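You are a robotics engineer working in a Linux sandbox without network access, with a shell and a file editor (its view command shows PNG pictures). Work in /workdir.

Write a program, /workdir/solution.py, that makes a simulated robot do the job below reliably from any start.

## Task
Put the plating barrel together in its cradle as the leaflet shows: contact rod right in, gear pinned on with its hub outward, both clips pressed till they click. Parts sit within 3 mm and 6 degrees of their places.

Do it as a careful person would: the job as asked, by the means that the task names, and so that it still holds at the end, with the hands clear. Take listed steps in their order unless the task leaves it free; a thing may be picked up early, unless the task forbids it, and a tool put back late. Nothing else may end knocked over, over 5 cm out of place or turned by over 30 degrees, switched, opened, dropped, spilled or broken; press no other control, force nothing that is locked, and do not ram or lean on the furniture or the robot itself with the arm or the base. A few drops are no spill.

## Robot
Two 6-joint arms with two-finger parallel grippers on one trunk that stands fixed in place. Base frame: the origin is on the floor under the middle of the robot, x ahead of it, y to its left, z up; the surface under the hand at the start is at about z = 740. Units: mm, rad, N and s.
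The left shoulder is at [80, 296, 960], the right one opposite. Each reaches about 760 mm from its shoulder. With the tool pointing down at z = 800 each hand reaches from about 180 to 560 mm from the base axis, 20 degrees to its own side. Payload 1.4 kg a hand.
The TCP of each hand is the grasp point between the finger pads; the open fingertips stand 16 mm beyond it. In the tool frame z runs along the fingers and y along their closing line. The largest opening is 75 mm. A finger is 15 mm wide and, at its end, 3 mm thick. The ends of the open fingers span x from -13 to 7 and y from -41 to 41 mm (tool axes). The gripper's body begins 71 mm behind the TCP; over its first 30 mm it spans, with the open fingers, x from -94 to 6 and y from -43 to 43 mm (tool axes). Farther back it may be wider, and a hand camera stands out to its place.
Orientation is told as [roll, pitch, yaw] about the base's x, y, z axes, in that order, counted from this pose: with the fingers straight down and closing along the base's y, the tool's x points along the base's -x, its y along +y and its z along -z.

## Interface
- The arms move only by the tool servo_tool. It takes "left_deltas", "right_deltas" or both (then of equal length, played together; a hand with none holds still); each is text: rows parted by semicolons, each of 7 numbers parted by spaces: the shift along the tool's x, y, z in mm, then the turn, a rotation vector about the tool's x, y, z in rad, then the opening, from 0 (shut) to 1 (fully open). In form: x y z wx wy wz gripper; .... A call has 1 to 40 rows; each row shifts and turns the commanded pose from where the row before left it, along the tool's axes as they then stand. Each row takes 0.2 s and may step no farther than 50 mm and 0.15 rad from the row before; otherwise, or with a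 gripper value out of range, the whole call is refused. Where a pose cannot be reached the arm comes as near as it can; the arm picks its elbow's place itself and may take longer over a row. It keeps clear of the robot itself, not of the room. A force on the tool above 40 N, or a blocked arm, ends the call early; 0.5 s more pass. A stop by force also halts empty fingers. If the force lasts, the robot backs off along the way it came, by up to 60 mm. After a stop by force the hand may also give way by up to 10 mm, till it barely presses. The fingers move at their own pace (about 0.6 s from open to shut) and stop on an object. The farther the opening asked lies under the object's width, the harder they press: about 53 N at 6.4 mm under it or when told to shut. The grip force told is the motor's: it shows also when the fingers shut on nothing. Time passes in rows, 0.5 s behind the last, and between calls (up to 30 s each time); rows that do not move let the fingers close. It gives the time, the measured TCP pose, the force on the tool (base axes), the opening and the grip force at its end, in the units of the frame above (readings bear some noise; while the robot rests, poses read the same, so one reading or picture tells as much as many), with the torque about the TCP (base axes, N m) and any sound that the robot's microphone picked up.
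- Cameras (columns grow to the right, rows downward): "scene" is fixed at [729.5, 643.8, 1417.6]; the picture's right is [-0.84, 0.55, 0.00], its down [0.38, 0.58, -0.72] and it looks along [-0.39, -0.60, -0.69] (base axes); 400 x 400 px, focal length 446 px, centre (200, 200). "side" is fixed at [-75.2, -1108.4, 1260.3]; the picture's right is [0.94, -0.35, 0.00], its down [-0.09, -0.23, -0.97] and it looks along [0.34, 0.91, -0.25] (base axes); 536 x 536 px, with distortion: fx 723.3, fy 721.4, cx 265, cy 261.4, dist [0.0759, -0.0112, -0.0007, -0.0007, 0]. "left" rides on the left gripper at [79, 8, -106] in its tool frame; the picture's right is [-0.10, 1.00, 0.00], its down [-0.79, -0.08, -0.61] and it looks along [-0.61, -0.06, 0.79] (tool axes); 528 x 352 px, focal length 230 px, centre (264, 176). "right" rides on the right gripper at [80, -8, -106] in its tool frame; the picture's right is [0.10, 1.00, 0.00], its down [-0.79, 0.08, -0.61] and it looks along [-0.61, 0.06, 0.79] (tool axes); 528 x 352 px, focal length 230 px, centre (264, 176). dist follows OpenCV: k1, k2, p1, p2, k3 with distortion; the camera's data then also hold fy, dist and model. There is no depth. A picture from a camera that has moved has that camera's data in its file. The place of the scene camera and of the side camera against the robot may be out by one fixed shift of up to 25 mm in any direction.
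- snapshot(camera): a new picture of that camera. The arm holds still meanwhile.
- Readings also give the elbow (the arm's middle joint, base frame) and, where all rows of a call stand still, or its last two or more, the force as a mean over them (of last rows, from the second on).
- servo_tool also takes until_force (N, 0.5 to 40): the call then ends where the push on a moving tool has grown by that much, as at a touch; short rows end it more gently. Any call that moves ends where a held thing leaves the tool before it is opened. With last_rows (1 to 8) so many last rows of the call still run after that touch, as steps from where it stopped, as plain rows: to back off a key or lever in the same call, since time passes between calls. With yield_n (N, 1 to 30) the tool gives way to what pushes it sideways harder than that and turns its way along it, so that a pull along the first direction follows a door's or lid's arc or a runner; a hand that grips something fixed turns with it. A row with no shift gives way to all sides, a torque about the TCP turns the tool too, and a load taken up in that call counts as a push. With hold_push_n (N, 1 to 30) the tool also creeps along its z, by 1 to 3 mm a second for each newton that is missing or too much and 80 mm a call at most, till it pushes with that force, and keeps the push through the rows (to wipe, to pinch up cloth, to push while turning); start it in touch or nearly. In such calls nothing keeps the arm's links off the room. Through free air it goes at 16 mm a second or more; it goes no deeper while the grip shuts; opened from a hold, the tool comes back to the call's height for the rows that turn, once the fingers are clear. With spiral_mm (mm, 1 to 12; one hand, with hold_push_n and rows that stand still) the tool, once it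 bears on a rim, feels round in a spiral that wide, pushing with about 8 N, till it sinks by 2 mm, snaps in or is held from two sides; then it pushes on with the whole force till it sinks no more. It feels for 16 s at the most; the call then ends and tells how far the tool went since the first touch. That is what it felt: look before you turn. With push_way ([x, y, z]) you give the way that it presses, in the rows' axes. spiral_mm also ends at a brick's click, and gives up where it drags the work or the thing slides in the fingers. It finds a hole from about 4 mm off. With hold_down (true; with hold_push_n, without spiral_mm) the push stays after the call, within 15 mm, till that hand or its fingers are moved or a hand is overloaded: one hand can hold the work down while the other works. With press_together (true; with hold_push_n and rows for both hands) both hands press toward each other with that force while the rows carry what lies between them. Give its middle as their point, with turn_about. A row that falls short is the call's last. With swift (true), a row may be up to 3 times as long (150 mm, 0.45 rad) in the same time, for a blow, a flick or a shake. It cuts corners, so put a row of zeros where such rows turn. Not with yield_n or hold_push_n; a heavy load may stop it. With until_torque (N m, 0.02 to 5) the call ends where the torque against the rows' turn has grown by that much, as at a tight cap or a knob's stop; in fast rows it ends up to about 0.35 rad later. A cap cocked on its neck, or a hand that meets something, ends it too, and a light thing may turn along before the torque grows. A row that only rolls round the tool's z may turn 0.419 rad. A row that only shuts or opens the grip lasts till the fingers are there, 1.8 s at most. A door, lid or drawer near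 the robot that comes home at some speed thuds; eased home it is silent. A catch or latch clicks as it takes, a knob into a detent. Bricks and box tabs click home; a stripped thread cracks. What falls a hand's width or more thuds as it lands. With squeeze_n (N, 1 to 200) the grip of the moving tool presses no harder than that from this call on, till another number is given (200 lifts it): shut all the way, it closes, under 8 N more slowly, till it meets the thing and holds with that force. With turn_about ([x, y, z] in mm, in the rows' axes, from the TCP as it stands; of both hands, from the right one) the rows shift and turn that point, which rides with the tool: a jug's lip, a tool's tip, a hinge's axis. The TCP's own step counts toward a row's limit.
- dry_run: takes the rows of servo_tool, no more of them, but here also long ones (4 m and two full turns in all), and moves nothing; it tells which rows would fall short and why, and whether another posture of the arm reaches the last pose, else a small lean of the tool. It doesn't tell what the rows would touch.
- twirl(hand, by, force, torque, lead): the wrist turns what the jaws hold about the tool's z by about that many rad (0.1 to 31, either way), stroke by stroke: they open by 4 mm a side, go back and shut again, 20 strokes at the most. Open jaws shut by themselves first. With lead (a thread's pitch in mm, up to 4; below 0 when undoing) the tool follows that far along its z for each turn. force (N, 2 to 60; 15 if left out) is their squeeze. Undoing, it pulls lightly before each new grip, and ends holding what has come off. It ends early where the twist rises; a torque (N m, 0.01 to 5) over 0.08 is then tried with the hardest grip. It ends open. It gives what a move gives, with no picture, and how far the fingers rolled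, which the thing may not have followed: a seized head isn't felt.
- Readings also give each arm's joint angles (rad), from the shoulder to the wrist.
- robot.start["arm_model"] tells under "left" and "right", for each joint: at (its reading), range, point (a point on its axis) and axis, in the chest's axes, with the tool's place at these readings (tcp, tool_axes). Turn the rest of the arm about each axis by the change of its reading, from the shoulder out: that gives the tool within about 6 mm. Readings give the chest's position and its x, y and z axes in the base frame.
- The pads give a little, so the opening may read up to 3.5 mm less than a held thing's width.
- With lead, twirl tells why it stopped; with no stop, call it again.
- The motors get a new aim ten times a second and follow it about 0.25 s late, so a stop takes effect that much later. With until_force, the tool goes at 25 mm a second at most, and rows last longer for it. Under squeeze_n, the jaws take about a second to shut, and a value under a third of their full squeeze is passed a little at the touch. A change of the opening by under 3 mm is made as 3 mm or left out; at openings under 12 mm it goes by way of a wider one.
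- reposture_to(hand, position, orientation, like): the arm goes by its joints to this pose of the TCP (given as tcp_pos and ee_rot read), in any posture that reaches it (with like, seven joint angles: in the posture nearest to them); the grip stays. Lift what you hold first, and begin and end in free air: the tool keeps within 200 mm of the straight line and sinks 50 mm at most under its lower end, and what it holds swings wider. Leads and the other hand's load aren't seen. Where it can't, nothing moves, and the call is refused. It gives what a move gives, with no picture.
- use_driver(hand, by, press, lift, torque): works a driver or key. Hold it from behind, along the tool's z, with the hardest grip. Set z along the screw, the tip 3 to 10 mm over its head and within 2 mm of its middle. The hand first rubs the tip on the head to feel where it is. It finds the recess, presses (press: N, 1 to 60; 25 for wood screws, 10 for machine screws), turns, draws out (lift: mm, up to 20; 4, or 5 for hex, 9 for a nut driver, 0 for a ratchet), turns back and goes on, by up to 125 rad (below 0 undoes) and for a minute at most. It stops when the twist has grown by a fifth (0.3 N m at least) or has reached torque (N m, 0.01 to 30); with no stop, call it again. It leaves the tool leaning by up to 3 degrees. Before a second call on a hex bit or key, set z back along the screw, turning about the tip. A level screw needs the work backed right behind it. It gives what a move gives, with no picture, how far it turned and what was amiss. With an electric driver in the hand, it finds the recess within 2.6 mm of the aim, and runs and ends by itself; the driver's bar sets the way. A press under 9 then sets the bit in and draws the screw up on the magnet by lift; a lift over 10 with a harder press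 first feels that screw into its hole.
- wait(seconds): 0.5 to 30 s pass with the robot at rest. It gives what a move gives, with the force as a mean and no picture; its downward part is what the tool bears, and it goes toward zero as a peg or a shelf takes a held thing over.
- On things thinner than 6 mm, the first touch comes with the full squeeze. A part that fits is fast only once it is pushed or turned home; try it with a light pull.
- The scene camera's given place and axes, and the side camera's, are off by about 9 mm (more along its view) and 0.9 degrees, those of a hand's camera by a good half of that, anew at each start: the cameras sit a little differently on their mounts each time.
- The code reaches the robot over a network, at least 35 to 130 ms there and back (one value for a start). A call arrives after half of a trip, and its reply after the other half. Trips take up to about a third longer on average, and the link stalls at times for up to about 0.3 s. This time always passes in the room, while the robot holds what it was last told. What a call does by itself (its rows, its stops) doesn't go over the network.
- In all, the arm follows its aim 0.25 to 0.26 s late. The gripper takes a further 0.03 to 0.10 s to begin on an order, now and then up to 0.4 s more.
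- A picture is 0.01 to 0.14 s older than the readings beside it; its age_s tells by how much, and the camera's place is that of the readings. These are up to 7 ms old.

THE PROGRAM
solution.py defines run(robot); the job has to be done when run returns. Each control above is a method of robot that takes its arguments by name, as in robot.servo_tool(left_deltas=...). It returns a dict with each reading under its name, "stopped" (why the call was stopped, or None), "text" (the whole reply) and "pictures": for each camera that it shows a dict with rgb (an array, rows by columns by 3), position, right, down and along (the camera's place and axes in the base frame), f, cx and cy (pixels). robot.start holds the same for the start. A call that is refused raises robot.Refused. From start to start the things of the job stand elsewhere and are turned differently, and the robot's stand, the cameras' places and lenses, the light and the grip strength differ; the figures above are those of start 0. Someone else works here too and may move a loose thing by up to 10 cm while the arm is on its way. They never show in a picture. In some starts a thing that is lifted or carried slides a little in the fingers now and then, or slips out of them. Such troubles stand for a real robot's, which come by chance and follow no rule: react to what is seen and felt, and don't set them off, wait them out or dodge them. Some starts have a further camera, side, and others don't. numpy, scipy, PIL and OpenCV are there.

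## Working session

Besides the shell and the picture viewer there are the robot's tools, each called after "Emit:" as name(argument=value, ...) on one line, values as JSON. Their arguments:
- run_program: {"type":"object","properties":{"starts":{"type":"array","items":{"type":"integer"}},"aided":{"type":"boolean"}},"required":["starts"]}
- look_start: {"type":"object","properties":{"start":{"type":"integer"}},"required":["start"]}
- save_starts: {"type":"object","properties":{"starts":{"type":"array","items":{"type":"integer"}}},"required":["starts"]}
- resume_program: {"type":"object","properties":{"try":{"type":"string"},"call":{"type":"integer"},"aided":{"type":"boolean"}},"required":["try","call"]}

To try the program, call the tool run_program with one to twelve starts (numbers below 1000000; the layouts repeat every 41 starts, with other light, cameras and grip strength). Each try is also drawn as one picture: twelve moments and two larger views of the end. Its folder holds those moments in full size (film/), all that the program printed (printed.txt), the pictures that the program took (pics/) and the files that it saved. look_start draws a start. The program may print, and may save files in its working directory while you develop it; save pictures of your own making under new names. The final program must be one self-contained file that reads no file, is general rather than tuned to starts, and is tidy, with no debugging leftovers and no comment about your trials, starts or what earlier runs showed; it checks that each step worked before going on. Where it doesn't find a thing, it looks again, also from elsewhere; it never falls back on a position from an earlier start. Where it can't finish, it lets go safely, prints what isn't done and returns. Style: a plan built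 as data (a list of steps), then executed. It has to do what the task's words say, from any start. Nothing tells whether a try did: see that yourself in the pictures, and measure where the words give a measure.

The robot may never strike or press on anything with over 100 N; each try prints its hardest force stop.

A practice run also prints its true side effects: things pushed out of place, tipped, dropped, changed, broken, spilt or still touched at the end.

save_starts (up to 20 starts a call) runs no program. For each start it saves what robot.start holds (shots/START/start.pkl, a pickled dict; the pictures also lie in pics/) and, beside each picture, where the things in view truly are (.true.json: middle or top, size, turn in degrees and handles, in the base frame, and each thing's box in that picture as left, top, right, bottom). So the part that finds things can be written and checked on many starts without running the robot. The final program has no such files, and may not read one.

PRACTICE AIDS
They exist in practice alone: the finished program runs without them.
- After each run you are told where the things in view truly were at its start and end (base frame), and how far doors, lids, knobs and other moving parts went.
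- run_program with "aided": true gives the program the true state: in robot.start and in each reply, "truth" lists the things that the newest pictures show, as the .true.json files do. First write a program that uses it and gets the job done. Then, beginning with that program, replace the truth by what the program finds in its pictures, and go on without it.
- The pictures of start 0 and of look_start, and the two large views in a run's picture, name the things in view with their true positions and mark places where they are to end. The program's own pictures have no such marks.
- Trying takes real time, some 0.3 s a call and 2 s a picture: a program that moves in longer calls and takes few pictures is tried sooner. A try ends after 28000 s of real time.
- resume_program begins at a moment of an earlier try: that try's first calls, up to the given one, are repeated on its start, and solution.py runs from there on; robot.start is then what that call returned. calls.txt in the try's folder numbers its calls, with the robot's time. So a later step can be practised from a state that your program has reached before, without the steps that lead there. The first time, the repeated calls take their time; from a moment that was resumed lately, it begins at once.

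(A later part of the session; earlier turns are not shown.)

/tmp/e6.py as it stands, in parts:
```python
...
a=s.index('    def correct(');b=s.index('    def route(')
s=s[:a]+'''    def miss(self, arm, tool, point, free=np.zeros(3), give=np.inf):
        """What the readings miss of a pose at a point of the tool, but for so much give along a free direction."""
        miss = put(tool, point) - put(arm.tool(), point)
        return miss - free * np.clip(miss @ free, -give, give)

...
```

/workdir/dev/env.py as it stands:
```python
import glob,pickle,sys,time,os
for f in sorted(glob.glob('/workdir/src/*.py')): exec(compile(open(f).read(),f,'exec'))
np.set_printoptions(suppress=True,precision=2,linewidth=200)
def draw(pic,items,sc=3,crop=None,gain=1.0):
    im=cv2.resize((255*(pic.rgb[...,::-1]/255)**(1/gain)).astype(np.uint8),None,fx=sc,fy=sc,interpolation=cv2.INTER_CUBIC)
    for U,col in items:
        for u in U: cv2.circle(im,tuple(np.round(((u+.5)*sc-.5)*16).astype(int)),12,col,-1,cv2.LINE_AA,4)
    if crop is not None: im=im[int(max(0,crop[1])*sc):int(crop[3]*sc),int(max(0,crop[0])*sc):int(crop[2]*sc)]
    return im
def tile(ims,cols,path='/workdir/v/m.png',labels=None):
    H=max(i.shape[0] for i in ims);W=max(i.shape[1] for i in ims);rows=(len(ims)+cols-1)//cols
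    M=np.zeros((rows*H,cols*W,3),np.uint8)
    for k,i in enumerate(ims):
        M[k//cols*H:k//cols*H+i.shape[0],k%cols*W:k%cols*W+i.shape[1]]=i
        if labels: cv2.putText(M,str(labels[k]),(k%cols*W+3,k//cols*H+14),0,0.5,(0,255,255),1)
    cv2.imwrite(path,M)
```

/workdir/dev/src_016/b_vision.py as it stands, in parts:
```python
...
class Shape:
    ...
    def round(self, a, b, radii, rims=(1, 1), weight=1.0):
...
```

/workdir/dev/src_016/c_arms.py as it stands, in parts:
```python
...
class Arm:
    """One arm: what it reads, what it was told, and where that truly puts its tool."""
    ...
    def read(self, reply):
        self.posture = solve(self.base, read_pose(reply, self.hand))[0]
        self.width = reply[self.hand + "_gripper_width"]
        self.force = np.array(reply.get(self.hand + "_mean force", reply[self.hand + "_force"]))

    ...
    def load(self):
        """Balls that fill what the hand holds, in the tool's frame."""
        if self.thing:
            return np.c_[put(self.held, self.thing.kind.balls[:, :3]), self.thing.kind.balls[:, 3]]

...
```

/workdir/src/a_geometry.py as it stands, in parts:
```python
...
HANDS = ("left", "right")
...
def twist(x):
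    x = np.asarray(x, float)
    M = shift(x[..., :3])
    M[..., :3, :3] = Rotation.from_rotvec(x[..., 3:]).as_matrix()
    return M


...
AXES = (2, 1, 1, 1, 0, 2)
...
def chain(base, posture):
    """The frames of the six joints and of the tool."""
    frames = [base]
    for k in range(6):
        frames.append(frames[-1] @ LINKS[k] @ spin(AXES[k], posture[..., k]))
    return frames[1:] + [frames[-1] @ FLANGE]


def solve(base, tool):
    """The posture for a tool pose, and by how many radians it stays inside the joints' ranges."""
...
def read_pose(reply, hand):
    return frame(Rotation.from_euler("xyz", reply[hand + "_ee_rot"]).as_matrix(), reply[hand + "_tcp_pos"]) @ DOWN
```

```bash
cd /workdir; sed -n '/STEP 3/,$p' runs/020_start20/trace.txt | cut -c1-260 | head -150
```

```text
288  499s STEP 3 pin through the shaft
290  502s locate pin 0.47 [43 -116 -62] [ 2.3 -0.1  0.4]
290  502s choose right detour merit -3.1 width 7 lean 48 spot cpu 50
293  516s  pregrasp q 0.38 [-0.1 -1.8 -2.6][0.7 -0.2 0.0] [4.  2.6 0.4]
300  524s  lower -0.7 miss [-0.6 0.1 0.7] F [-8 -2 0]
301  525s  grip 0 -> 0.0
302  527s  grip 18 -> 18.0
302  527s TROUBLE Trouble('the fingers missed the pin')
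341  639s TROUBLE Trouble('the pin was not found')
379  783s locate pin 0.48 [-45 -408 -62] [2.3 3.7 0.4]
379  783s choose right detour merit 1.0 width 41 lean 12 spot cpu 111
381  792s  pregrasp q 0.49 [0.0 -0.1 1.3][0.5 0.0 0.0] [2.8 2.5 0.3]
388  800s  lower 1.5 miss [-3.5 -0.0 -1.5] F [-3 1 2]
389  801s  grip 0 -> 40.8
392  806s  held 0.43 tip [0.4 0.8 0.1] turn [0.2 0.0 -0.1] w 40.8 
402  817s  lower -0.1 miss [-0.1 -0.0 0.1] F [-4 -1 3]
404  819s  grip 61 -> 60.7
407  826s locate pin 0.51 [-53 -243 -62] [2.9 1.7 0.4]
407  826s choose right direct merit 0.8 width 13 lean 24 spot cpu 115
409  832s  pregrasp q 0.63 [0.0 0.5 2.4][-0.2 -0.1 -0.0] [ 2.7 -0.7  0.4]
415  839s  lower -0.9 miss [-1.0 -0.4 0.9] F [-2 -0 2]
416  840s  grip 0 -> 11.5
421  856s   move 35:33.4[-0.5 -0.4]F1 x2 aside [0.0 0.0 0.0] trim [0.4 0.1 1.3]
422  856s  held 0.54 tip [-0.3 0.2 -0.2] turn [-0.0 0.1 0.0] w 11.5 
422  856s  drum 0.54/204  mouth [0.1 0.5 0.5] [0.1 -0.0 -1.0]
422  856s  measured True ERR [2.6 -0.4 -1.0]
425  860s   move 29:26.6[-1.4 -0.1]F-2 x3 aside [0.0 0.0 0.0] trim [1.5 -0.3 2.4]
426  860s  drum 0.53/192  mouth [-0.5 1.3 1.7] [-0.0 -0.0 -0.8]
430  864s   move 28:28.9[0.4 -0.2]F1 x4 aside [0.0 0.0 0.0] trim [0.6 -0.2 2.4]
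439  874s  advance True 25:28.4[1.1 -0.2]F1 23:27.9[0.8 -0.3]F2 20:24.2[0.4 -0.2]F2 18:21.0[-2.3 0.3]F-0 15:18.1[-1.1 0.7]F1 13:16.6[-1.4 0.7]F2 5:7.5[-0.9 0.9]F2 1:5.1[-0.5 1.1]F3 -1:2.5[-0.9 1.1]F2
442  877s  push True -5:-0.7[-1.3 0.9]F1 -8:-1.8[-1.3 1.6]F4 -12:-2.1[-1.4 1.9]F6
444  879s  grip 31 -> 31.2
447  888s  drum 0.42/64  mouth [-1.3 1.5 -0.3] [-0.3 0.1 -0.4]
447  888s inspect True q 0.60 [-0.6 -0.5 -1.2] [0.2 -0.4 0.0] [([-2.0, -111.0, 5.0], -179.0, 0)]
447  888s STEP 4 door onto the collar
449  892s locate door 0.47 [-101 15 -55] [-1.3 -0.2 -0.3]
449  892s choose left direct merit 0.5 width 32 lean 36 spot cpu 120
452  910s  pregrasp q 0.55 [-0.5 -0.2 -0.1][0.2 -0.2 0.2] [-1.8 -0.4 -0.4]
459  918s  lower 0.1 miss [0.7 -0.3 -0.1] F [-2 0 1]
460  920s  grip 0 -> 31.2
464  930s   move 19:24.7[2.8 -3.9]F-2 x2 aside [0.0 0.0 0.0] trim [3.9 0.9 5.2]
465  930s  drum 0.50/141  mouth [1.6 1.0 -0.3] [0.1 0.0 -0.9]
465  930s  measured False ERR [1.0 0.2 -0.3]
467  935s  drum 0.54/143  mouth [-1.5 1.0 -0.3] [0.1 -0.1 -0.8]
469  940s  drum 0.42/108  mouth [-0.6 1.5 0.8] [-0.1 -0.3 -0.5]
470  947s  watch 0.49/217[-0.5 -0.8 0.3] 0.44/135[-0.1 -0.9 0.3] tip [-0.6 0.4 -0.1] turn [0.1 0.5 -0.0] ERR [-0.4 0.6 -0.4]
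472  950s   move 12:10.1[0.1 -0.1]F-2 x2 aside [0.0 0.0 0.0] trim [4.5 0.9 5.2]
476  954s  advance True 9:6.5[-0.8 0.3]F-1 6:5.3[0.4 0.7]F-1 4:4.1[0.7 -0.1]F0 2:1.8[0.3 -0.3]F-1
478  956s  push True -2:0.8[0.0 -0.4]F4 -6:-0.0[0.5 -0.1]F6
480  958s  grip 51 -> 51.1
483  962s  drum 0.47/58  mouth [0.7 -1.7 1.4] [-0.2 -0.3 -0.5]
483  962s inspect True q 0.51 [0.1 0.1 -0.3] [0.4 0.4 -0.4] [([1.0, 1.0, 59.0], 89.0, 0)]
483  962s STEP 5 clip at the gear's end
486  974s locate clip 0.48 [-27 -160 -53] [0.9 2.7 0.4]
486  974s choose right direct merit -0.1 width 14 lean 53 spot cpu 128
488  986s  pregrasp q 0.37 [1.5 5.6 -0.1][-0.2 0.5 -0.2] [-0.9 -2.8  0.4]
495  994s  lower 0.9 miss [-0.2 0.0 -0.9] F [0 -1 2]
496  995s  grip 0 -> 12.7
500 1003s   move 25:24.4[-1.9 0.6]F-1 x2 aside [0.0 0.0 0.0] trim [3.5 -0.2 1.5]
501 1003s  held 0.46 tip [0.9 0.2 0.2] turn [-0.4 0.4 0.3] w 12.7 
501 1003s  drum 0.35/33 ribs 1.3 mouth [1.8 -1.6 -0.7] [0.4 0.1 -0.4]
501 1003s  measured True ERR [-2.9 -0.5 0.3]
504 1007s   move 19:17.4[-1.1 -0.1]F1 x3 aside [0.0 0.0 0.0] trim [4.4 -2.0 1.4]
505 1007s  drum 0.40/26 ribs -1.3 mouth [0.0 -1.3 0.0] [0.0 0.0 0.0]
510 1013s   move 18:15.1[-1.7 -0.5]F-0 x5 aside [0.0 0.0 0.0] trim [2.9 -2.8 5.5]
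518 1021s  advance True 15:15.4[-0.9 -0.4]F1 13:13.7[-0.4 -1.3]F0 10:13.7[-0.1 0.0]F-0 8:13.6[0.7 -0.4]F1 5:11.4[-0.9 0.1]F2 3:8.6[-0.6 -0.6]F3 0:5.5[-1.2 -0.4]F3 -2:1.6[0.1 -0.1]F-1
519 1021s  held 0.40 tip [0.1 0.1 -0.0] turn [0.1 0.2 0.2] w 12.7 
519 1021s  drum 0.50/36 ribs 1.1 mouth [2.1 -0.5 -0.3] [-0.0 0.1 -0.4]
519 1021s  measured True ERR [-1.9 -1.8 -0.1]
526 1029s  advance True 2:3.2[-0.8 -0.1]F1 -1:1.9[-0.9 -0.4]F6
532 1035s  push False 4:3.7[-1.0 0.0]F-0 -4:1.0[-0.8 -0.9]F7 -8:0.4[-0.4 -0.6]F12 -12:-0.3[0.0 -1.0]F14 -15:-1.3[0.3 -1.1]F15 -18:-0.7[3.9 -0.7]F16 -22:-0.6[7.3 -0.2]F17
534 1038s   move 6:6.6[2.5 0.5]F-1 x2 aside [0.0 1.4 0.0] trim [1.5 -1.7 3.2]
540 1044s  advance True 3:6.1[2.6 0.2]F1 0:5.5[2.6 -0.0]F3 -2:5.1[2.4 0.3]F4 -5:4.5[2.5 0.8]F5 -7:4.2[2.7 1.7]F6 -10:3.6[3.0 1.3]F7
541 1044s  held 0.49 tip [2.1 0.6 -3.6] turn [-0.5 8.4 0.8] w 12.7 DOUBT
541 1044s  drum 0.44/48 ribs 1.1 mouth [0.8 0.3 -1.1] [-0.0 0.1 0.0]
541 1044s  measured False ERR [-1.3 -1.1 0.5]
550 1054s  advance False 0:4.6[0.3 0.2]F4 -2:2.5[0.5 0.2]F3 -5:2.5[1.5 -0.1]F6 -7:2.1[1.7 -0.3]F8
554 1058s  push False 4:5.7[0.1 -0.1]F2 -11:0.9[2.5 -0.1]F9 -14:0.5[3.2 0.3]F12 -18:-0.0[4.2 0.2]F14 -21:0.2[6.8 0.4]F15
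556 1061s   move 6:7.8[1.7 -0.6]F-1 x2 aside [0.0 -1.4 0.0] trim [0.2 -3.7 1.9]
559 1064s  advance True 3:6.9[1.5 -0.7]F1 0:5.4[0.9 -1.3]F1 -2:3.9[1.2 -1.2]F1
560 1064s  held 0.46 tip [0.9 -0.1 -1.6] turn [-0.3 6.1 0.1] w 12.7 
560 1064s  drum 0.48/47 ribs 2.1 mouth [1.0 0.2 -0.7] [-0.1 -0.0 -0.0]
560 1064s  measured True ERR [-0.4 -2.7 0.3]
566 1071s  advance True -0:1.2[0.3 -0.6]F2
572 1078s  push False 4:6.5[-0.3 -0.5]F1 -4:0.4[2.0 -2.0]F5 -7:0.2[2.0 -1.7]F5 -11:0.0[2.8 -1.3]F8 -14:-0.9[2.8 -0.9]F10 -18:-1.0[5.0 -1.1]F12 -21:-0.7[7.6 -0.5]F13
574 1080s   move 6:4.0[0.8 -3.4]F-3 x2 aside [0.0 2.8 0.0] trim [2.1 -0.5 1.2]
574 1080s  advance True 
575 1080s  held 0.45 tip [0.2 -0.1 -0.8] turn [-0.2 4.2 -0.2] w 12.7 
575 1080s  drum 0.37/49 ribs 1.6 mouth [-0.0 1.6 0.0] [0.0 0.0 0.0]
575 1080s  measured False ERR [0.9 -1.8 1.4]
580 1087s  advance True 
588 1095s  push False 4:1.4[-0.2 -1.4]F2 0:0.7[-0.5 -1.2]F2 -3:0.5[1.0 -1.5]F2 -6:-0.3[2.8 -1.1]F6 -10:-0.6[3.5 -1.2]F9 -14:-0.7[5.6 -2.3]F11 -17:-0.8[6.8 -2.5]F10 -20:-1.2[6.9 -2.6]F11 -24:-1.3[9.1 -3.4]F14
590 1098s   move 6:3.4[1.4 3.3]F-3 x2 aside [0.0 -2.8 0.0] trim [1.3 1.7 1.1]
590 1098s  advance True 
591 1098s  held 0.57 tip [8.3 -0.2 -5.1] turn [-0.2 17.7 -0.9] w 12.7 DOUBT
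591 1098s  drum 0.49/65 ribs 2.9 mouth [-0.7 5.3 4.8] [0.0 0.0 0.2]
591 1098s  measured False ERR [-0.6 -3.6 -10.6]
595 1104s  advance True 2:1.3[-0.2 0.2]F2
604 1113s  push False 4:3.7[-0.5 0.2]F2 -2:-2.3[-0.1 0.2]F3 -6:-5.8[0.2 0.0]F2 -9:-6.1[0.9 -0.2]F4 -12:-6.4[1.4 0.3]F4 -16:-6.6[1.6 0.6]F5 -20:-6.7[2.8 0.3]F7 -23:-6.9[2.9 0.3]F9 -26:-7.0[3.3 0.0]F8 -30:-7.1[4.0 0.2]F9
605 1115s   move 21:20.5[-0.6 1.3]F-3 x1 aside [0.0 -2.8 0.0] trim [0.0 0.0 0.0]
607 1118s   move 25:24.0[-0.2 -0.8]F-3 x2 aside [0.0 0.0 0.0] trim [0.6 0.0 2.6]
608 1118s  held 0.38 tip [-0.5 -0.1 -0.5] turn [0.1 0.1 -0.3] w 12.7 
608 1118s  drum 0.52/42 ribs -0.0 mouth [0.0 0.0 0.0] [0.0 0.0 0.0]
608 1118s  measured False ERR [3.6 -0.4 -5.7]
610 1123s  drum 0.68/31 ribs 2.1 mouth [0.8 0.7 0.1] [0.1 -0.1 -0.0]
612 1128s  drum 0.66/95 ribs 0.9 mouth [0.8 1.7 0.6] [0.1 0.1 0.1]
613 1134s  watch 0.56/105[-0.3 0.9 0.4] 0.60/87[-0.6 0.7 0.4] tip [0.2 -0.2 7.4] turn [0.0 -10.8 -0.5] ERR [-0.0 -0.7 -0.5]
615 1138s   move 18:17.1[-0.0 0.3]F-3 x2 aside [0.0 0.0 0.0] trim [1.1 -0.8 2.6]
621 1144s  advance True 15:16.3[-0.6 0.8]F-0 13:14.7[-0.7 -0.4]F2 10:13.1[-0.3 -0.1]F1 8:10.6[-0.2 -0.1]F2 5:8.0[-0.1 0.2]F2 3:3.7[-0.5 -0.2]F2
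624 1147s  advance True 2:4.6[0.1 0.3]F2 -1:1.8[-0.4 0.0]F3
631 1154s  push False 4:4.0[-0.6 0.2]F2 -5:-1.3[-0.1 -0.9]F3 -8:-1.8[1.3 -1.1]F5 -12:-2.0[2.1 -1.4]F5 -15:-2.3[3.0 -1.0]F8 -19:-2.2[4.3 -0.8]F9 -22:-2.4[5.1 -1.3]F10 -26:-2.6[6.3 -0.9]F11
633 1157s   move 6:6.8[0.3 -0.3]F-3 x2 aside [0.0 1.4 0.0] trim [1.5 0.1 2.5]
635 1159s  advance True 3:6.9[0.2 0.9]F-0 -0:4.0[-0.1 0.7]F1
642 1167s  advance True 1:3.8[-1.1 -0.4]F-0 -1:2.1[-0.8 -0.8]F2 -4:0.0[-0.6 -1.8]F2
648 1173s  push False 4:4.8[-0.5 -0.1]F-3 -7:-1.2[0.0 -2.1]F3 -11:-1.5[1.6 -1.7]F5 -14:-1.7[2.4 -1.3]F5 -18:-1.9[3.6 -1.0]F5 -21:-2.4[4.3 -1.1]F8 -25:-2.5[5.1 -1.0]F10
650 1176s   move 6:2.9[-1.1 -0.5]F-5 x2 aside [0.0 -1.4 0.0] trim [1.3 -0.8 2.4]
650 1176s  advance True 
657 1183s  advance True 0:5.0[1.4 0.7]F3 -3:1.2[1.4 -0.1]F3
663 1190s  push False 4:5.7[0.6 1.0]F2 -6:-0.8[1.8 -0.4]F2 -10:-1.4[3.4 -0.1]F4 -13:-1.5[4.6 0.1]F5 -17:-1.8[5.5 -0.0]F7 -20:-1.8[6.1 0.2]F8 -24:-2.0[7.7 0.3]F11
665 1192s   move 6:6.6[1.4 -1.0]F-3 x2 aside [0.0 2.8 0.0] trim [2.1 -0.2 2.3]
667 1194s  advance True 3:5.5[0.9 -1.4]F-2 0:3.9[0.5 -2.4]F-1
673 1201s  advance True 0:5.1[0.2 0.8]F-0 -3:3.3[0.3 0.0]F3 -6:1.3[0.5 0.0]F3
678 1206s  push False 4:6.0[0.5 0.3]F-3 -9:0.7[1.6 1.2]F5 -13:0.0[2.1 1.2]F6 -16:-0.4[2.6 0.8]F6 -20:-0.7[4.8 1.7]F6 -23:-1.5[5.4 1.8]F8
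680 1208s   move 6:9.3[0.4 1.1]F-3 x2 aside [0.0 -2.8 0.0] trim [0.2 0.8 2.4]
685 1214s  advance True 3:7.9[-0.3 0.5]F-3 0:7.6[-0.4 0.9]F0 -2:6.2[-0.4 0.5]F3 -4:4.2[-0.3 1.1]F3 -7:1.0[0.2 1.3]F3
692 1221s  advance True -0:5.4[-0.6 0.3]F1 -4:2.6[-0.2 -0.2]F2 -6:1.2[-0.5 0.5]F4
697 1226s  push False 4:6.3[-0.2 0.4]F-1 -10:0.5[0.8 1.0]F4 -13:0.1[1.6 2.2]F5 -17:-0.5[2.6 1.6]F7 -20:-0.9[3.5 1.6]F6 -24:-1.2[4.6 1.7]F8
698 1228s   move 21:20.8[-1.1 -1.1]F-3 x1 aside [0.0 -2.8 0.0] trim [0.0 0.0 0.0]
700 1231s   move 25:25.9[-1.2 -0.0]F-2 x2 aside [0.0 0.0 0.0] trim [0.8 1.1 0.5]
701 1231s  held 0.43 tip [1.6 -0.3 -0.0] turn [0.1 1.2 -0.4] w 12.7 
701 1231s  drum 0.59/47 ribs -0.0 mouth [0.0 0.0 0.0] [0.0 0.0 0.0]
701 1231s  measured False ERR [0.6 0.5 -1.6]
703 1238s  drum 0.55/58 ribs 1.6 mouth [-1.5 0.6 1.0] [-0.0 -0.1 -0.8]
705 1241s  drum 0.75/40 ribs 1.7 mouth [0.5 1.9 0.4] [0.0 0.0 -0.4]
706 1246s  watch 0.54/85[-0.2 0.9 0.5] 0.55/92[-0.2 0.9 0.3] tip [-1.5 -0.3 2.6] turn [-0.2 3.8 0.2] ERR [-0.8 0.2 -0.0]
709 1250s   move 18:19.3[-0.1 0.4]F2 x3 aside [0.0 0.0 0.0] trim [3.0 -0.7 -0.1]
716 1257s  advance True 15:16.8[0.1 -0.3]F2 13:14.9[0.2 -0.4]F2 10:12.9[-0.1 0.0]F2 8:8.0[-0.9 -0.3]F2 5:7.6[-0.0 -0.3]F3 3:4.9[-0.4 0.1]F1 0:2.9[0.7 -0.2]F3
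719 1261s  advance True 2:2.4[0.2 -1.8]F-0 -1:0.5[0.4 -1.6]F2
726 1268s  push False 4:4.2[0.6 -0.2]F-2 -4:-1.0[1.1 -0.7]F4 -8:-1.3[1.7 -0.4]F5 -12:-1.6[2.5 -1.4]F6 -15:-1.5[3.6 -1.8]F7 -18:-1.9[5.0 -2.0]F9 -22:-2.2[5.4 -2.0]F9 -26:-2.2[6.4 -1.5]F10
728 1271s   move 6:7.3[1.3 -1.5]F-4 x2 aside [0.0 1.4 0.0] trim [1.7 1.5 -0.0]
731 1274s  advance True 2:5.6[0.0 -1.4]F-1 -0:4.9[-0.2 -1.1]F2 -3:3.8[0.4 -1.1]F3
736 1279s  advance True 1:4.3[0.0 -0.0]F1 -2:3.5[0.4 -0.6]F2 -4:0.4[0.4 -1.1]F3
742 1285s  push False 4:5.4[0.3 -0.3]F-2 -8:-1.2[1.0 -2.0]F4 -11:-1.3[1.8 -1.2]F4 -15:-1.7[2.6 -1.1]F6 -18:-1.8[2.9 -0.4]F6 -22:-2.1[4.2 -0.4]F8 -25:-2.3[5.0 -1.6]F9
744 1288s   move 6:7.0[-0.1 0.8]F-2 x2 aside [0.0 -1.4 0.0] trim [0.5 2.4 0.0]
748 1292s  advance True 3:6.4[-0.3 1.0]F-1 0:6.0[-0.4 0.8]F1 -2:5.1[-0.2 0.9]F3 -5:3.4[0.1 1.6]F3
756 1301s  advance True -1:4.5[-0.4 0.8]F3 -3:2.1[-0.1 0.2]F2 -6:0.2[0.1 -0.0]F3
761 1306s  push False 4:6.7[-0.2 0.3]F-0 -9:-1.3[0.5 0.3]F4 -13:-1.5[2.6 0.6]F6 -16:-2.1[3.6 1.3]F7 -20:-2.5[4.0 0.4]F8 -23:-2.8[4.6 0.2]F9
763 1308s   move 6:6.1[-0.3 -0.5]F-1 x2 aside [0.0 2.8 0.0] trim [0.8 2.8 -1.4]
766 1312s  advance True 3:5.7[0.1 -1.0]F0 0:4.1[0.1 -0.9]F4 -2:2.3[-0.1 -1.2]F2
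771 1317s  advance True 2:2.7[-0.4 -0.6]F0 -1:2.0[-0.5 -0.6]F2 -4:0.8[0.2 -0.8]F3
```

View /workdir/runs/020_start20/film.png

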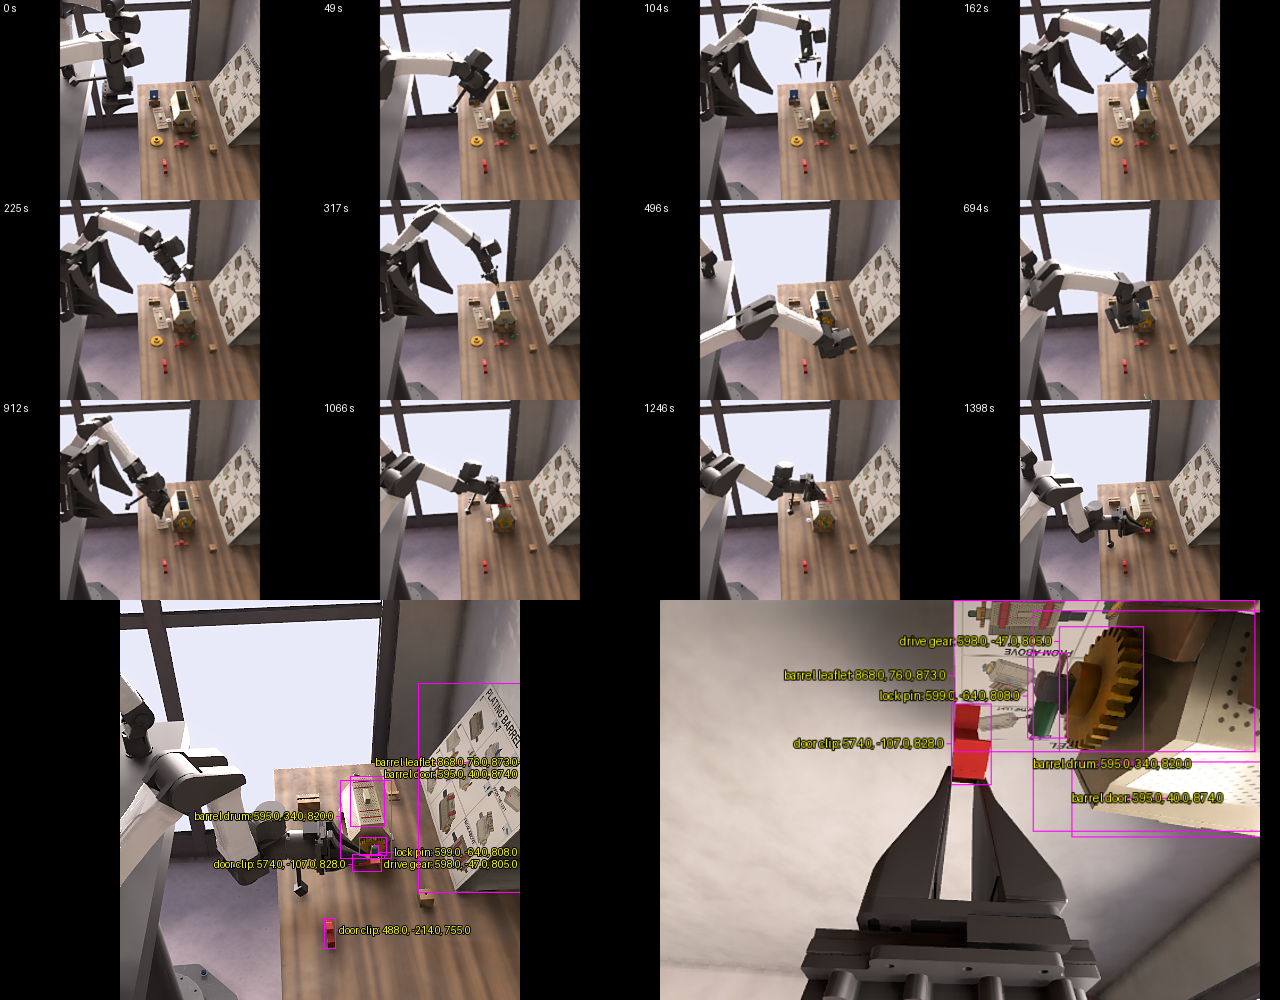

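```bash
cd /workdir && sed -n '/STEP 3/,$p' runs/020_start20/trace.txt | cut -c1-200 | sed -n '151,$p' | tail -22; echo; sed -n '/STEP 3/,/STEP 4/p' runs/020_start28/trace.txt | cut -c1-240 | head -24;  echo; sed -n '/STEP 3/,/STEP 4/p' runs/020_start25/trace.txt | cut -c1-200 | head -16; echo; sed -n '/STEP 4/,/STEP 5/p' runs/020_start22/trace.txt | cut -c1-200 | head -30; for s in 28 25 22; do sed -n '/STEP 5/,$p' runs/020_start$s/trace.txt | grep -E "choose|push" | cut -c1-260; done
```

```text
795 1344s put away
797 1348s TROUBLE Trouble('the right arm stopped short (stopped in row 3 (right hand): the force on the tool passed its limit at 41 N (the readings are from after the stop); the commanded pose is now 
798 1350s put away
800 1353s TROUBLE Trouble('the right arm stopped short (stopped in row 3 (right hand): the force on the tool passed its limit at 44 N (the readings are from after the stop); the commanded pose is now 
801 1354s put away
803 1358s TROUBLE Trouble('the right arm stopped short (stopped in row 3 (right hand): the force on the tool passed its limit at 46 N (the readings are from after the stop); the commanded pose is now 
804 1359s put away
807 1362s  held 0.51 tip [-0.4 0.1 -0.7] turn [-0.0 0.6 0.0] w 12.7 
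808 1364s TROUBLE Trouble('the right arm stopped short (stopped in row 3 (right hand): the force on the tool passed its limit at 55 N (the readings are from after the stop); the commanded pose is now 
810 1367s put away
811 1369s TROUBLE Trouble('the right arm stopped short (stopped in row 5 (right hand): the force on the tool passed its limit at 41 N (the readings are from after the stop); the commanded pose is now 
812 1370s put away
814 1374s TROUBLE Trouble('the right arm stopped short (stopped in row 3 (right hand): the force on the tool passed its limit at 41 N (the readings are from after the stop); the commanded pose is now 
815 1375s put away
818 1378s  held 0.51 tip [0.1 0.0 -0.1] turn [0.0 0.1 0.0] w 12.7 
819 1380s TROUBLE Trouble('the right arm stopped short (stopped in row 3 (right hand): the force on the tool passed its limit at 49 N (the readings are from after the stop); the commanded pose is now 
821 1382s put away
824 1386s  held 0.50 tip [0.1 -0.1 -0.1] turn [0.1 0.1 -0.1] w 12.7 
825 1387s TROUBLE Trouble('the right arm stopped short (stopped in row 3 (right hand): the force on the tool passed its limit at 48 N (the readings are from after the stop); the commanded pose is now 
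827 1390s put away
830 1394s  held 0.51 tip [-0.0 -0.0 -0.0] turn [0.0 -0.1 -0.1] w 12.7 
831 1395s TROUBLE Trouble('the right arm stopped short (stopped in row 3 (right hand): the force on the tool passed its limit at 42 N (the readings are from after the stop); the commanded pose is now 

214  474s STEP 3 pin through the shaft
216  478s locate pin 0.31 [261 -239 -62] [-2.9 -6.4  0.4]
216  478s choose left direct merit -inf width 13 lean -84 spot cpu 53
216  478s rake
219  488s  grip 0 -> 0.0
219  488s  pregrasp q 0.44 [-0.0 1.1 3.5][4.5 -0.1 -0.0] [-6.1 -4.5  0.5]
226  495s  lower 1.0 miss [-0.5 0.3 -1.0] F [-2 0 2]
228  501s raked [239 -231 -62] [('[0.45 -0.34 -0.11 -0.93 0.00 0.01]', '[-0 -1 0]'), ('[0.25 1.09 -0.27 -1.89 0.33 1.38]', '[6 1 -2]')]
228  501s TROUBLE Trouble('no hand could take the pin where it lay')
231  505s locate pin 0.40 [220 -225 -62] [-8.6 -5.8  0.4]
231  505s choose right detour merit -0.7 width 41 lean 48 spot cpu 61
233  516s  pregrasp q 0.37 [-0.0 0.4 -0.7][0.7 -0.1 0.0] [-8.8 -6.6  0.4]
240  524s  lower -1.2 miss [-0.5 -0.5 1.2] F [-2 -2 2]
241  525s  grip 0 -> 40.8
244  531s  held 0.48 tip [0.8 -0.3 0.7] turn [0.2 -0.0 -0.3] w 40.8 
254  541s  lower 1.2 miss [0.1 0.8 -1.2] F [-0 1 2]
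256  543s  grip 61 -> 60.8
259  548s locate pin 0.35 [60 -270 -61] [-8.3 -2.9  1.5]
259  548s choose right direct merit 1.7 width 13 lean 36 spot cpu 65
261  558s  pregrasp q 0.35 [0.1 -0.2 7.6][-0.9 -0.2 -0.0] [-15.5  -0.6   1.4]
268  565s  lower 0.3 miss [1.2 0.0 -0.3] F [-4 -2 3]
269  566s  grip 0 -> 11.4
273  578s   move 35:35.6[0.4 -1.1]F1 x2 aside [0.0 0.0 0.0] trim [0.6 0.9 -0.1]
274  578s  held 0.49 tip [0.6 -0.2 0.6] turn [0.0 0.1 -0.0] w 11.4 

201  420s STEP 3 pin through the shaft
203  426s locate pin 0.43 [88 -87 -62] [-2.  -0.9  0.4]
203  426s choose right detour merit -1.0 width 19 lean 48 spot cpu 49
206  439s  pregrasp q 0.40 [-0.1 -1.3 3.7][-1.5 0.4 0.0] [-0.3  2.7  0.5]
213  447s  lower 0.7 miss [-1.7 -2.1 -0.7] F [-8 -2 2]
214  448s  grip 0 -> 11.5
216  455s TROUBLE Trouble('the right arm stopped short (stopped in row 19 (right hand): the held thing left the tool; the commanded pose is now the measured one)')
221  467s locate pin 0.40 [-116 -141 -62] [-2.9 -1.   0.4]
221  467s choose right direct merit 1.7 width 13 lean 36 spot cpu 57
223  475s  pregrasp q 0.63 [-0.1 0.1 -3.4][1.0 -0.0 -0.0] [-3.   2.4  0.5]
230  483s  lower 1.8 miss [0.2 0.1 -1.8] F [0 0 1]
231  484s  grip 0 -> 11.2
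236  499s   move 35:34.0[-0.9 -0.3]F1 x2 aside [0.0 0.0 0.0] trim [-0.1 0.6 -1.0]
237  499s  held 0.47 tip [-0.7 0.1 -0.6] turn [0.0 -0.2 0.0] w 11.2 
237  499s  drum 0.52/183  mouth [0.6 0.7 1.3] [-0.1 0.1 0.2]
237  499s  measured True ERR [0.4 -0.2 -1.2]

355  685s STEP 4 door onto the collar
358  699s locate door 0.58 [-116 1 -55] [-1.4 -1.5 -0.1]
358  699s choose left direct merit 2.1 width 12 lean 12 spot cpu 72
360  704s  pregrasp q 0.53 [-0.3 -1.9 0.0][0.4 -0.1 0.3] [-0.4  0.2 -0.1]
367  712s  lower 1.0 miss [0.7 -0.3 -1.0] F [0 -1 2]
368  713s  grip 0 -> 11.2
370  721s TROUBLE Trouble('the left arm stopped short (stopped in row 8 (left hand): the held thing left the tool; the commanded pose is now the measured one)')
377  752s locate door 0.50 [-116 -15 -55] [-0.9 -0.1 -0.2]
377  752s choose left direct merit 1.8 width 12 lean 12 spot cpu 82
379  758s  pregrasp q 0.50 [-0.4 0.1 0.1][0.6 -0.0 0.1] [-0.5 -0.3 -0.1]
386  766s  lower 0.0 miss [0.1 -1.0 -0.0] F [-0 -0 1]
387  767s  grip 0 -> 11.2
391  775s   move 19:19.5[-0.9 -0.8]F1 x2 aside [0.0 0.0 0.0] trim [0.9 0.7 -1.5]
392  775s  drum 0.50/75  mouth [0.4 1.5 -1.1] [0.1 0.1 -0.0]
392  775s  measured False ERR [0.7 0.7 -0.7]
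394  784s  drum 0.45/175  mouth [-0.6 1.3 0.1] [-0.1 -0.2 -0.3]
396  788s  drum 0.46/145  mouth [-0.2 0.0 -0.0] [0.3 -0.3 0.2]
398  798s  watch 0.53/199[-0.9 -0.2 0.3] 0.36/215[-0.8 -0.5 0.4] tip [-0.2 -0.1 -1.6] turn [0.6 0.8 0.6] ERR [0.6 -0.6 -0.3]
400  800s   move 12:9.7[0.6 -0.0]F-2 x2 aside [0.0 0.0 0.0] trim [1.9 -0.3 -0.6]
404  804s  advance True 9:8.4[-0.3 0.2]F1 6:5.3[-0.6 0.7]F-1 4:4.5[1.1 -0.3]F-0 2:1.9[0.2 0.3]F1
405  805s  push True -2:-0.3[0.5 0.0]F6
407  808s  grip 31 -> 31.2
410  812s  drum 0.67/80  mouth [-0.2 -0.8 0.1] [0.1 -0.1 -0.1]
410  812s inspect True q 0.36 [0.1 -0.2 -0.6] [0.8 -2.8 0.8] [([0.0, 2.0, 59.0], -90.0, 0)]
410  812s STEP 5 clip at the gear's end
338  711s choose left direct merit 0.7 width 14 lean 30 spot cpu 81
371  760s  push True 4:1.7[0.4 0.4]F1 0:-0.3[0.9 0.9]F1 -3:-0.9[1.4 0.1]F9 -6:-1.8[1.4 0.2]F14 -10:-2.9[1.1 0.0]F16 -14:-4.5[1.0 0.3]F20*
377  775s choose left direct merit 0.6 width 16 lean 43 spot cpu 84
415  832s  push True 4:2.0[-0.5 0.1]F0 0:0.8[-0.6 -0.8]F4 -3:0.4[-0.7 -1.6]F6 -6:-0.8[-0.8 -2.6]F11 -10:-1.8[-1.2 -3.3]F12*
294  596s choose right direct merit 0.8 width 14 lean 30 spot cpu 68
334  640s  push True 4:2.7[0.0 -1.1]F-0 -4:-0.1[0.3 -1.1]F8 -8:-0.9[1.2 0.3]F10 -12:-1.3[1.2 -0.2]F11 -15:-4.1[1.1 0.1]F15*
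339  648s choose right detour merit 0.9 width 14 lean 24 spot cpu 75
368  705s choose left direct merit 0.8 width 14 lean 30 spot cpu 78
405  755s  push True 4:2.6[-0.3 -0.4]F-0 -4:0.6[0.3 -0.4]F8 -8:-0.2[0.5 -0.1]F10 -12:-1.1[0.5 0.0]F11 -15:-1.8[1.0 0.9]F16 -18:-3.3[0.4 1.3]F17*
413  826s choose left direct merit 1.8 width 16 lean 18 spot cpu 89
453  937s  push True 4:4.0[-0.0 0.2]F-2 -4:-0.2[0.2 0.0]F10 -8:-1.0[0.3 -0.2]F13 -12:-2.5[0.0 0.3]F18*
459  956s choose left direct merit 1.2 width 14 lean 24 spot cpu 110
493 1005s  push True 4:3.2[0.7 -0.2]F-0 -4:0.1[0.5 0.4]F15 -8:-1.4[0.4 0.8]F19*
```

```bash
cd /workdir && export OMP_NUM_THREADS=1 && cat > dev/t52.py <<'E'
exec(open('/workdir/dev/env.py').read())
import glob
for run in sys.argv[1:]:
  L=pickle.load(open(f'/workdir/runs/{run}/log.pkl','rb'));arms={h:Arm(h,L['start']) for h in HANDS};told={h:read_pose(L['start'],h) for h in HANDS};D={h:[] for h in HANDS}
  for i,(name,kw,r) in enumerate(L['log']):
    if name!='servo_tool': continue
    h=list(kw)[0].split('_')[0];a=arms[h]
    rows=np.array([[float(v) for v in row.split()] for row in kw[h+'_deltas'].split(';')])
    for row in rows: told[h]=told[h]@twist(row[:6])
    if r['stopped']: told[h]=read_pose(r,h);continue
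    q=solve(a.base,read_pose(r,h))[0];qc=solve(a.base,told[h])[0];fr=chain(a.base,q);F=np.array(r[h+'_force']);M=np.array(r[h+'_torque'])
    tau=np.array([(np.cross(fr[-1][:3,3]-fr[k][:3,3],F)/1000+M)@(fr[k][:3,AXES[k]]) for k in range(6)])
    D[h].append(np.r_[q-qc,tau])
  for h in HANDS:
    d=np.array(D[h]);o=f'{run} {h:5s}'
    for k in range(6):
        x,y=d[:,k],d[:,6+k];ok=np.abs(x)<0.15;c=np.polyfit(x[ok],y[ok],1);o+=' | K%.0f b%.2f r%.2f sd%.2f'%(c[0],c[1],np.corrcoef(x[ok],y[ok])[0,1],y[ok].std())
    print(o)
E
python dev/t52.py 020_start20 020_start25 020_start22 020_start28; head -5 runs/020_start20/calls.txt; sed -n '482,486p' runs/020_start20/calls.txt | cut -c1-120
```

```text
020_start20 left  | K142 b0.99 r0.55 sd1.04 | K1 b0.04 r0.01 sd0.97 | K8 b-0.02 r0.06 sd1.36 | K-4 b-0.00 r-0.05 sd1.04 | K11 b0.02 r0.50 sd0.31 | K3 b0.03 r0.18 sd0.15
020_start20 right | K93 b0.01 r0.35 sd0.82 | K124 b-0.04 r0.52 sd2.30 | K10 b-0.29 r0.10 sd1.03 | K11 b-0.10 r0.35 sd0.69 | K15 b-0.06 r0.47 sd0.38 | K5 b0.07 r0.27 sd0.16
020_start25 left  | K74 b0.13 r0.41 sd0.75 | K68 b-0.20 r0.44 sd1.50 | K9 b-0.09 r0.08 sd1.40 | K-14 b0.18 r-0.17 sd0.91 | K-1 b0.04 r-0.03 sd0.20 | K-2 b0.04 r-0.13 sd0.14
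020_start25 right | K146 b-0.01 r0.39 sd0.82 | K47 b-0.24 r0.30 sd1.08 | K35 b-0.11 r0.25 sd1.19 | K-17 b0.07 r-0.19 sd0.86 | K6 b-0.00 r0.18 sd0.26 | K4 b-0.01 r0.24 sd0.14
020_start22 left  | K36 b0.09 r0.26 sd0.41 | K65 b-0.07 r0.31 sd1.47 | K49 b-0.45 r0.38 sd1.30 | K-4 b0.10 r-0.07 sd0.70 | K6 b0.02 r0.34 sd0.14 | K5 b-0.00 r0.35 sd0.11
020_start22 right | K-6 b0.08 r-0.04 sd0.36 | K15 b-0.06 r0.10 sd0.61 | K5 b0.21 r0.04 sd0.99 | K18 b0.17 r0.29 sd0.73 | K4 b0.04 r0.24 sd0.17 | K3 b-0.03 r0.24 sd0.12
020_start28 left  | K148 b0.17 r0.54 sd0.71 | K105 b0.07 r0.45 sd1.40 | K27 b-0.51 r0.16 sd1.35 | K-17 b0.02 r-0.20 sd0.87 | K7 b0.03 r0.31 sd0.17 | K3 b0.02 r0.23 sd0.12
020_start28 right | K35 b0.07 r0.12 sd0.59 | K66 b0.06 r0.50 sd0.70 | K37 b0.12 r0.28 sd0.86 | K-3 b0.16 r-0.06 sd0.56 | K-6 b0.04 r-0.26 sd0.21 | K7 b0.00 r0.52 sd0.12
1 4.8 s servo_tool
2 8.3 s servo_tool
3 8.4 s snapshot
4 17.3 s servo_tool
5 17.4 s snapshot
482 962.0 s servo_tool
483 962.1 s snapshot
484 968.0 s servo_tool
485 973.6 s servo_tool
486 973.7 s snapshot
```

```bash
cd /workdir && export OMP_NUM_THREADS=1 && cat > dev/t52.py <<'E'
exec(open('/workdir/dev/env.py').read())
D=[]
for run in sys.argv[1:]:
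  L=pickle.load(open(f'/workdir/runs/{run}/log.pkl','rb'));arms={h:Arm(h,L['start']) for h in HANDS};told={h:read_pose(L['start'],h) for h in HANDS}
  for i,(name,kw,r) in enumerate(L['log']):
    if name!='servo_tool': continue
    h=list(kw)[0].split('_')[0];a=arms[h]
    rows=np.array([[float(v) for v in row.split()] for row in kw[h+'_deltas'].split(';')])
    for row in rows: told[h]=told[h]@twist(row[:6])
    if r['stopped']: told[h]=read_pose(r,h);continue
    q=solve(a.base,read_pose(r,h))[0];qc=solve(a.base,told[h])[0];fr=chain(a.base,q);F=np.array(r[h+'_force']);M=np.array(r[h+'_torque'])
    tau=np.array([(np.cross(fr[-1][:3,3]-fr[k][:3,3],F)/1000+M)@(fr[k][:3,AXES[k]]) for k in range(6)])
    if run=='020_start20' and (526<=i<=531 or 624<=i<=631 or 450<i<454): print(i,'dq',((q-qc)*1000).round(0),'tau',tau.round(2),'F',F,'M',M,'q',q.round(2))
    if np.linalg.norm(F)>11: D.append(np.r_[q-qc,tau])
d=np.array(D);print(len(d))
for k in range(6):
    x,y=d[:,k],d[:,6+k];c=np.polyfit(y,x,1);print(k,'K %.0f b %.4f r %.2f sd %.2f'%(1/c[0],c[1],np.corrcoef(x,y)[0,1],y.std()),'through 0: %.0f'%((y@y)/(x@y)))
E
python dev/t52.py 020_start20 020_start25 020_start22 020_start28 $(cd runs; ls -d 016_*)
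```

```text
452 dq [-6. -1. -2. 10. -2. -5.] tau [ 0.07  0.22  0.97  0.69  0.05 -0.14] F [-2.6  1.7  0.8] M [ 0.03  0.05 -0.04] q [-0.58  0.73  0.11 -1.34  0.36  0.63]
453 dq [-6.  0. -3. 11. -1. -6.] tau [ 0.4   0.37  1.63  1.16  0.21 -0.24] F [-4.1  3.3  1.3] M [ 0.06  0.06 -0.04] q [-0.58  0.73  0.1  -1.35  0.36  0.63]
526 dq [  7. -11.  -2.  33.   2.  -1.] tau [ 1.53 -3.8  -1.49  0.12  0.02  0.09] F [-5.5 -0.4  7.5] M [0.01 0.35 0.06] q [ 0.64  0.89 -0.45 -1.25 -0.56 -0.41]
527 dq [  8. -13.  -7.  39.  -1.   0.] tau [ 1.79 -6.32 -3.17 -0.48 -0.03  0.1 ] F [-5.4  0.  11.8] M [0.05 0.43 0.14] q [ 0.64  0.9  -0.45 -1.26 -0.56 -0.41]
528 dq [  8. -21.   2.  30.  -5.   5.] tau [ 2.49 -7.4  -3.62 -0.54 -0.01  0.04] F [-7.3  0.3 13.8] M [0.08 0.44 0.1 ] q [ 0.64  0.89 -0.43 -1.28 -0.56 -0.41]
529 dq [ 10. -24.  -2.  34. -10.   9.] tau [ 1.72 -7.5  -2.    0.86 -0.6   0.3 ] F [-14.3  -5.2  15. ] M [0.09 0.39 0.12] q [ 0.64  0.89 -0.43 -1.29 -0.57 -0.4 ]
530 dq [ 10. -21. -15.  31. -18.  14.] tau [ 1.67 -8.02 -2.75  0.38 -0.55  0.29] F [-12.4  -4.3  15.6] M [0.1  0.43 0.18] q [ 0.64  0.9  -0.44 -1.3  -0.58 -0.4 ]
531 dq [ 10. -22. -14.  14. -26.  18.] tau [ 2.22 -8.95 -3.8  -0.28 -0.4   0.24] F [-10.9  -2.5  16.8] M [0.09 0.4  0.23] q [ 0.64  0.9  -0.43 -1.33 -0.58 -0.39]
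624 dq [ 4. -8. -4. 31. -7. -1.] tau [-0.04 -1.53 -0.58 -0.28 -0.28  0.13] F [-1.7 -1.   3.1] M [-0.09  0.08 -0.04] q [ 0.7   0.85  0.06 -2.24 -0.72 -0.15]
625 dq [  4.  -9.  -6.  24. -14.  -2.] tau [ 0.36 -2.29 -0.11 -0.19 -0.51  0.23] F [-6.2 -3.1  5.1] M [-0.06  0.14  0.09] q [ 0.7   0.86  0.06 -2.25 -0.73 -0.15]
626 dq [  4. -13.  -2.   9. -17.   2.] tau [ 0.96 -2.6  -0.77 -0.43 -0.2   0.11] F [-4.8 -1.1  5.4] M [-0.03  0.23  0.07] q [ 0.7   0.87  0.07 -2.28 -0.73 -0.15]
627 dq [  5. -14.  -2.  -2. -22.   2.] tau [ 0.91 -3.95 -0.85 -0.58 -0.54  0.19] F [-8.1 -3.2  8.4] M [0.   0.37 0.11] q [ 0.7   0.88  0.07 -2.3  -0.74 -0.15]
628 dq [  6. -14.  -4. -14. -31.   7.] tau [ 0.37 -3.84 -0.17 -0.4  -0.95  0.35] F [-10.3  -5.5   8.6] M [-0.05  0.3   0.11] q [ 0.7   0.88  0.07 -2.32 -0.75 -0.14]
629 dq [  5. -19.   0. -26. -30.  12.] tau [ 1.14 -4.84 -1.03 -0.8  -0.68  0.28] F [-10.1  -4.   10.2] M [-0.05  0.33  0.16] q [ 0.7   0.89  0.07 -2.34 -0.74 -0.14]
630 dq [  6. -18.  -3. -35. -38.  14.] tau [ 1.05 -4.9  -0.41 -0.66 -0.99  0.42] F [-13.   -5.9  10.8] M [-0.09  0.31  0.19] q [ 0.7   0.9   0.07 -2.36 -0.75 -0.14]
631 dq [ 2. -1.  3.  5. -5. -0.] tau [ 0.05  1.34  0.29  0.21  0.3  -0.1 ] F [ 2.5  1.6 -2.7] M [ 0.02 -0.02 -0.02] q [ 0.7   0.84  0.06 -2.23 -0.72 -0.15]
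599
0 K 465 b -0.0002 r 0.36 sd 0.96 through 0: 483
1 K 320 b -0.0036 r 0.47 sd 2.49 through 0: 281
2 K 917 b 0.0036 r 0.09 sd 1.64 through 0: 2891
3 K 32 b 0.0191 r 0.57 sd 0.64 through 0: 57
4 K 24 b -0.0016 r 0.80 sd 0.28 through 0: 23
5 K 33 b 0.0020 r 0.43 sd 0.11 through 0: 27
```

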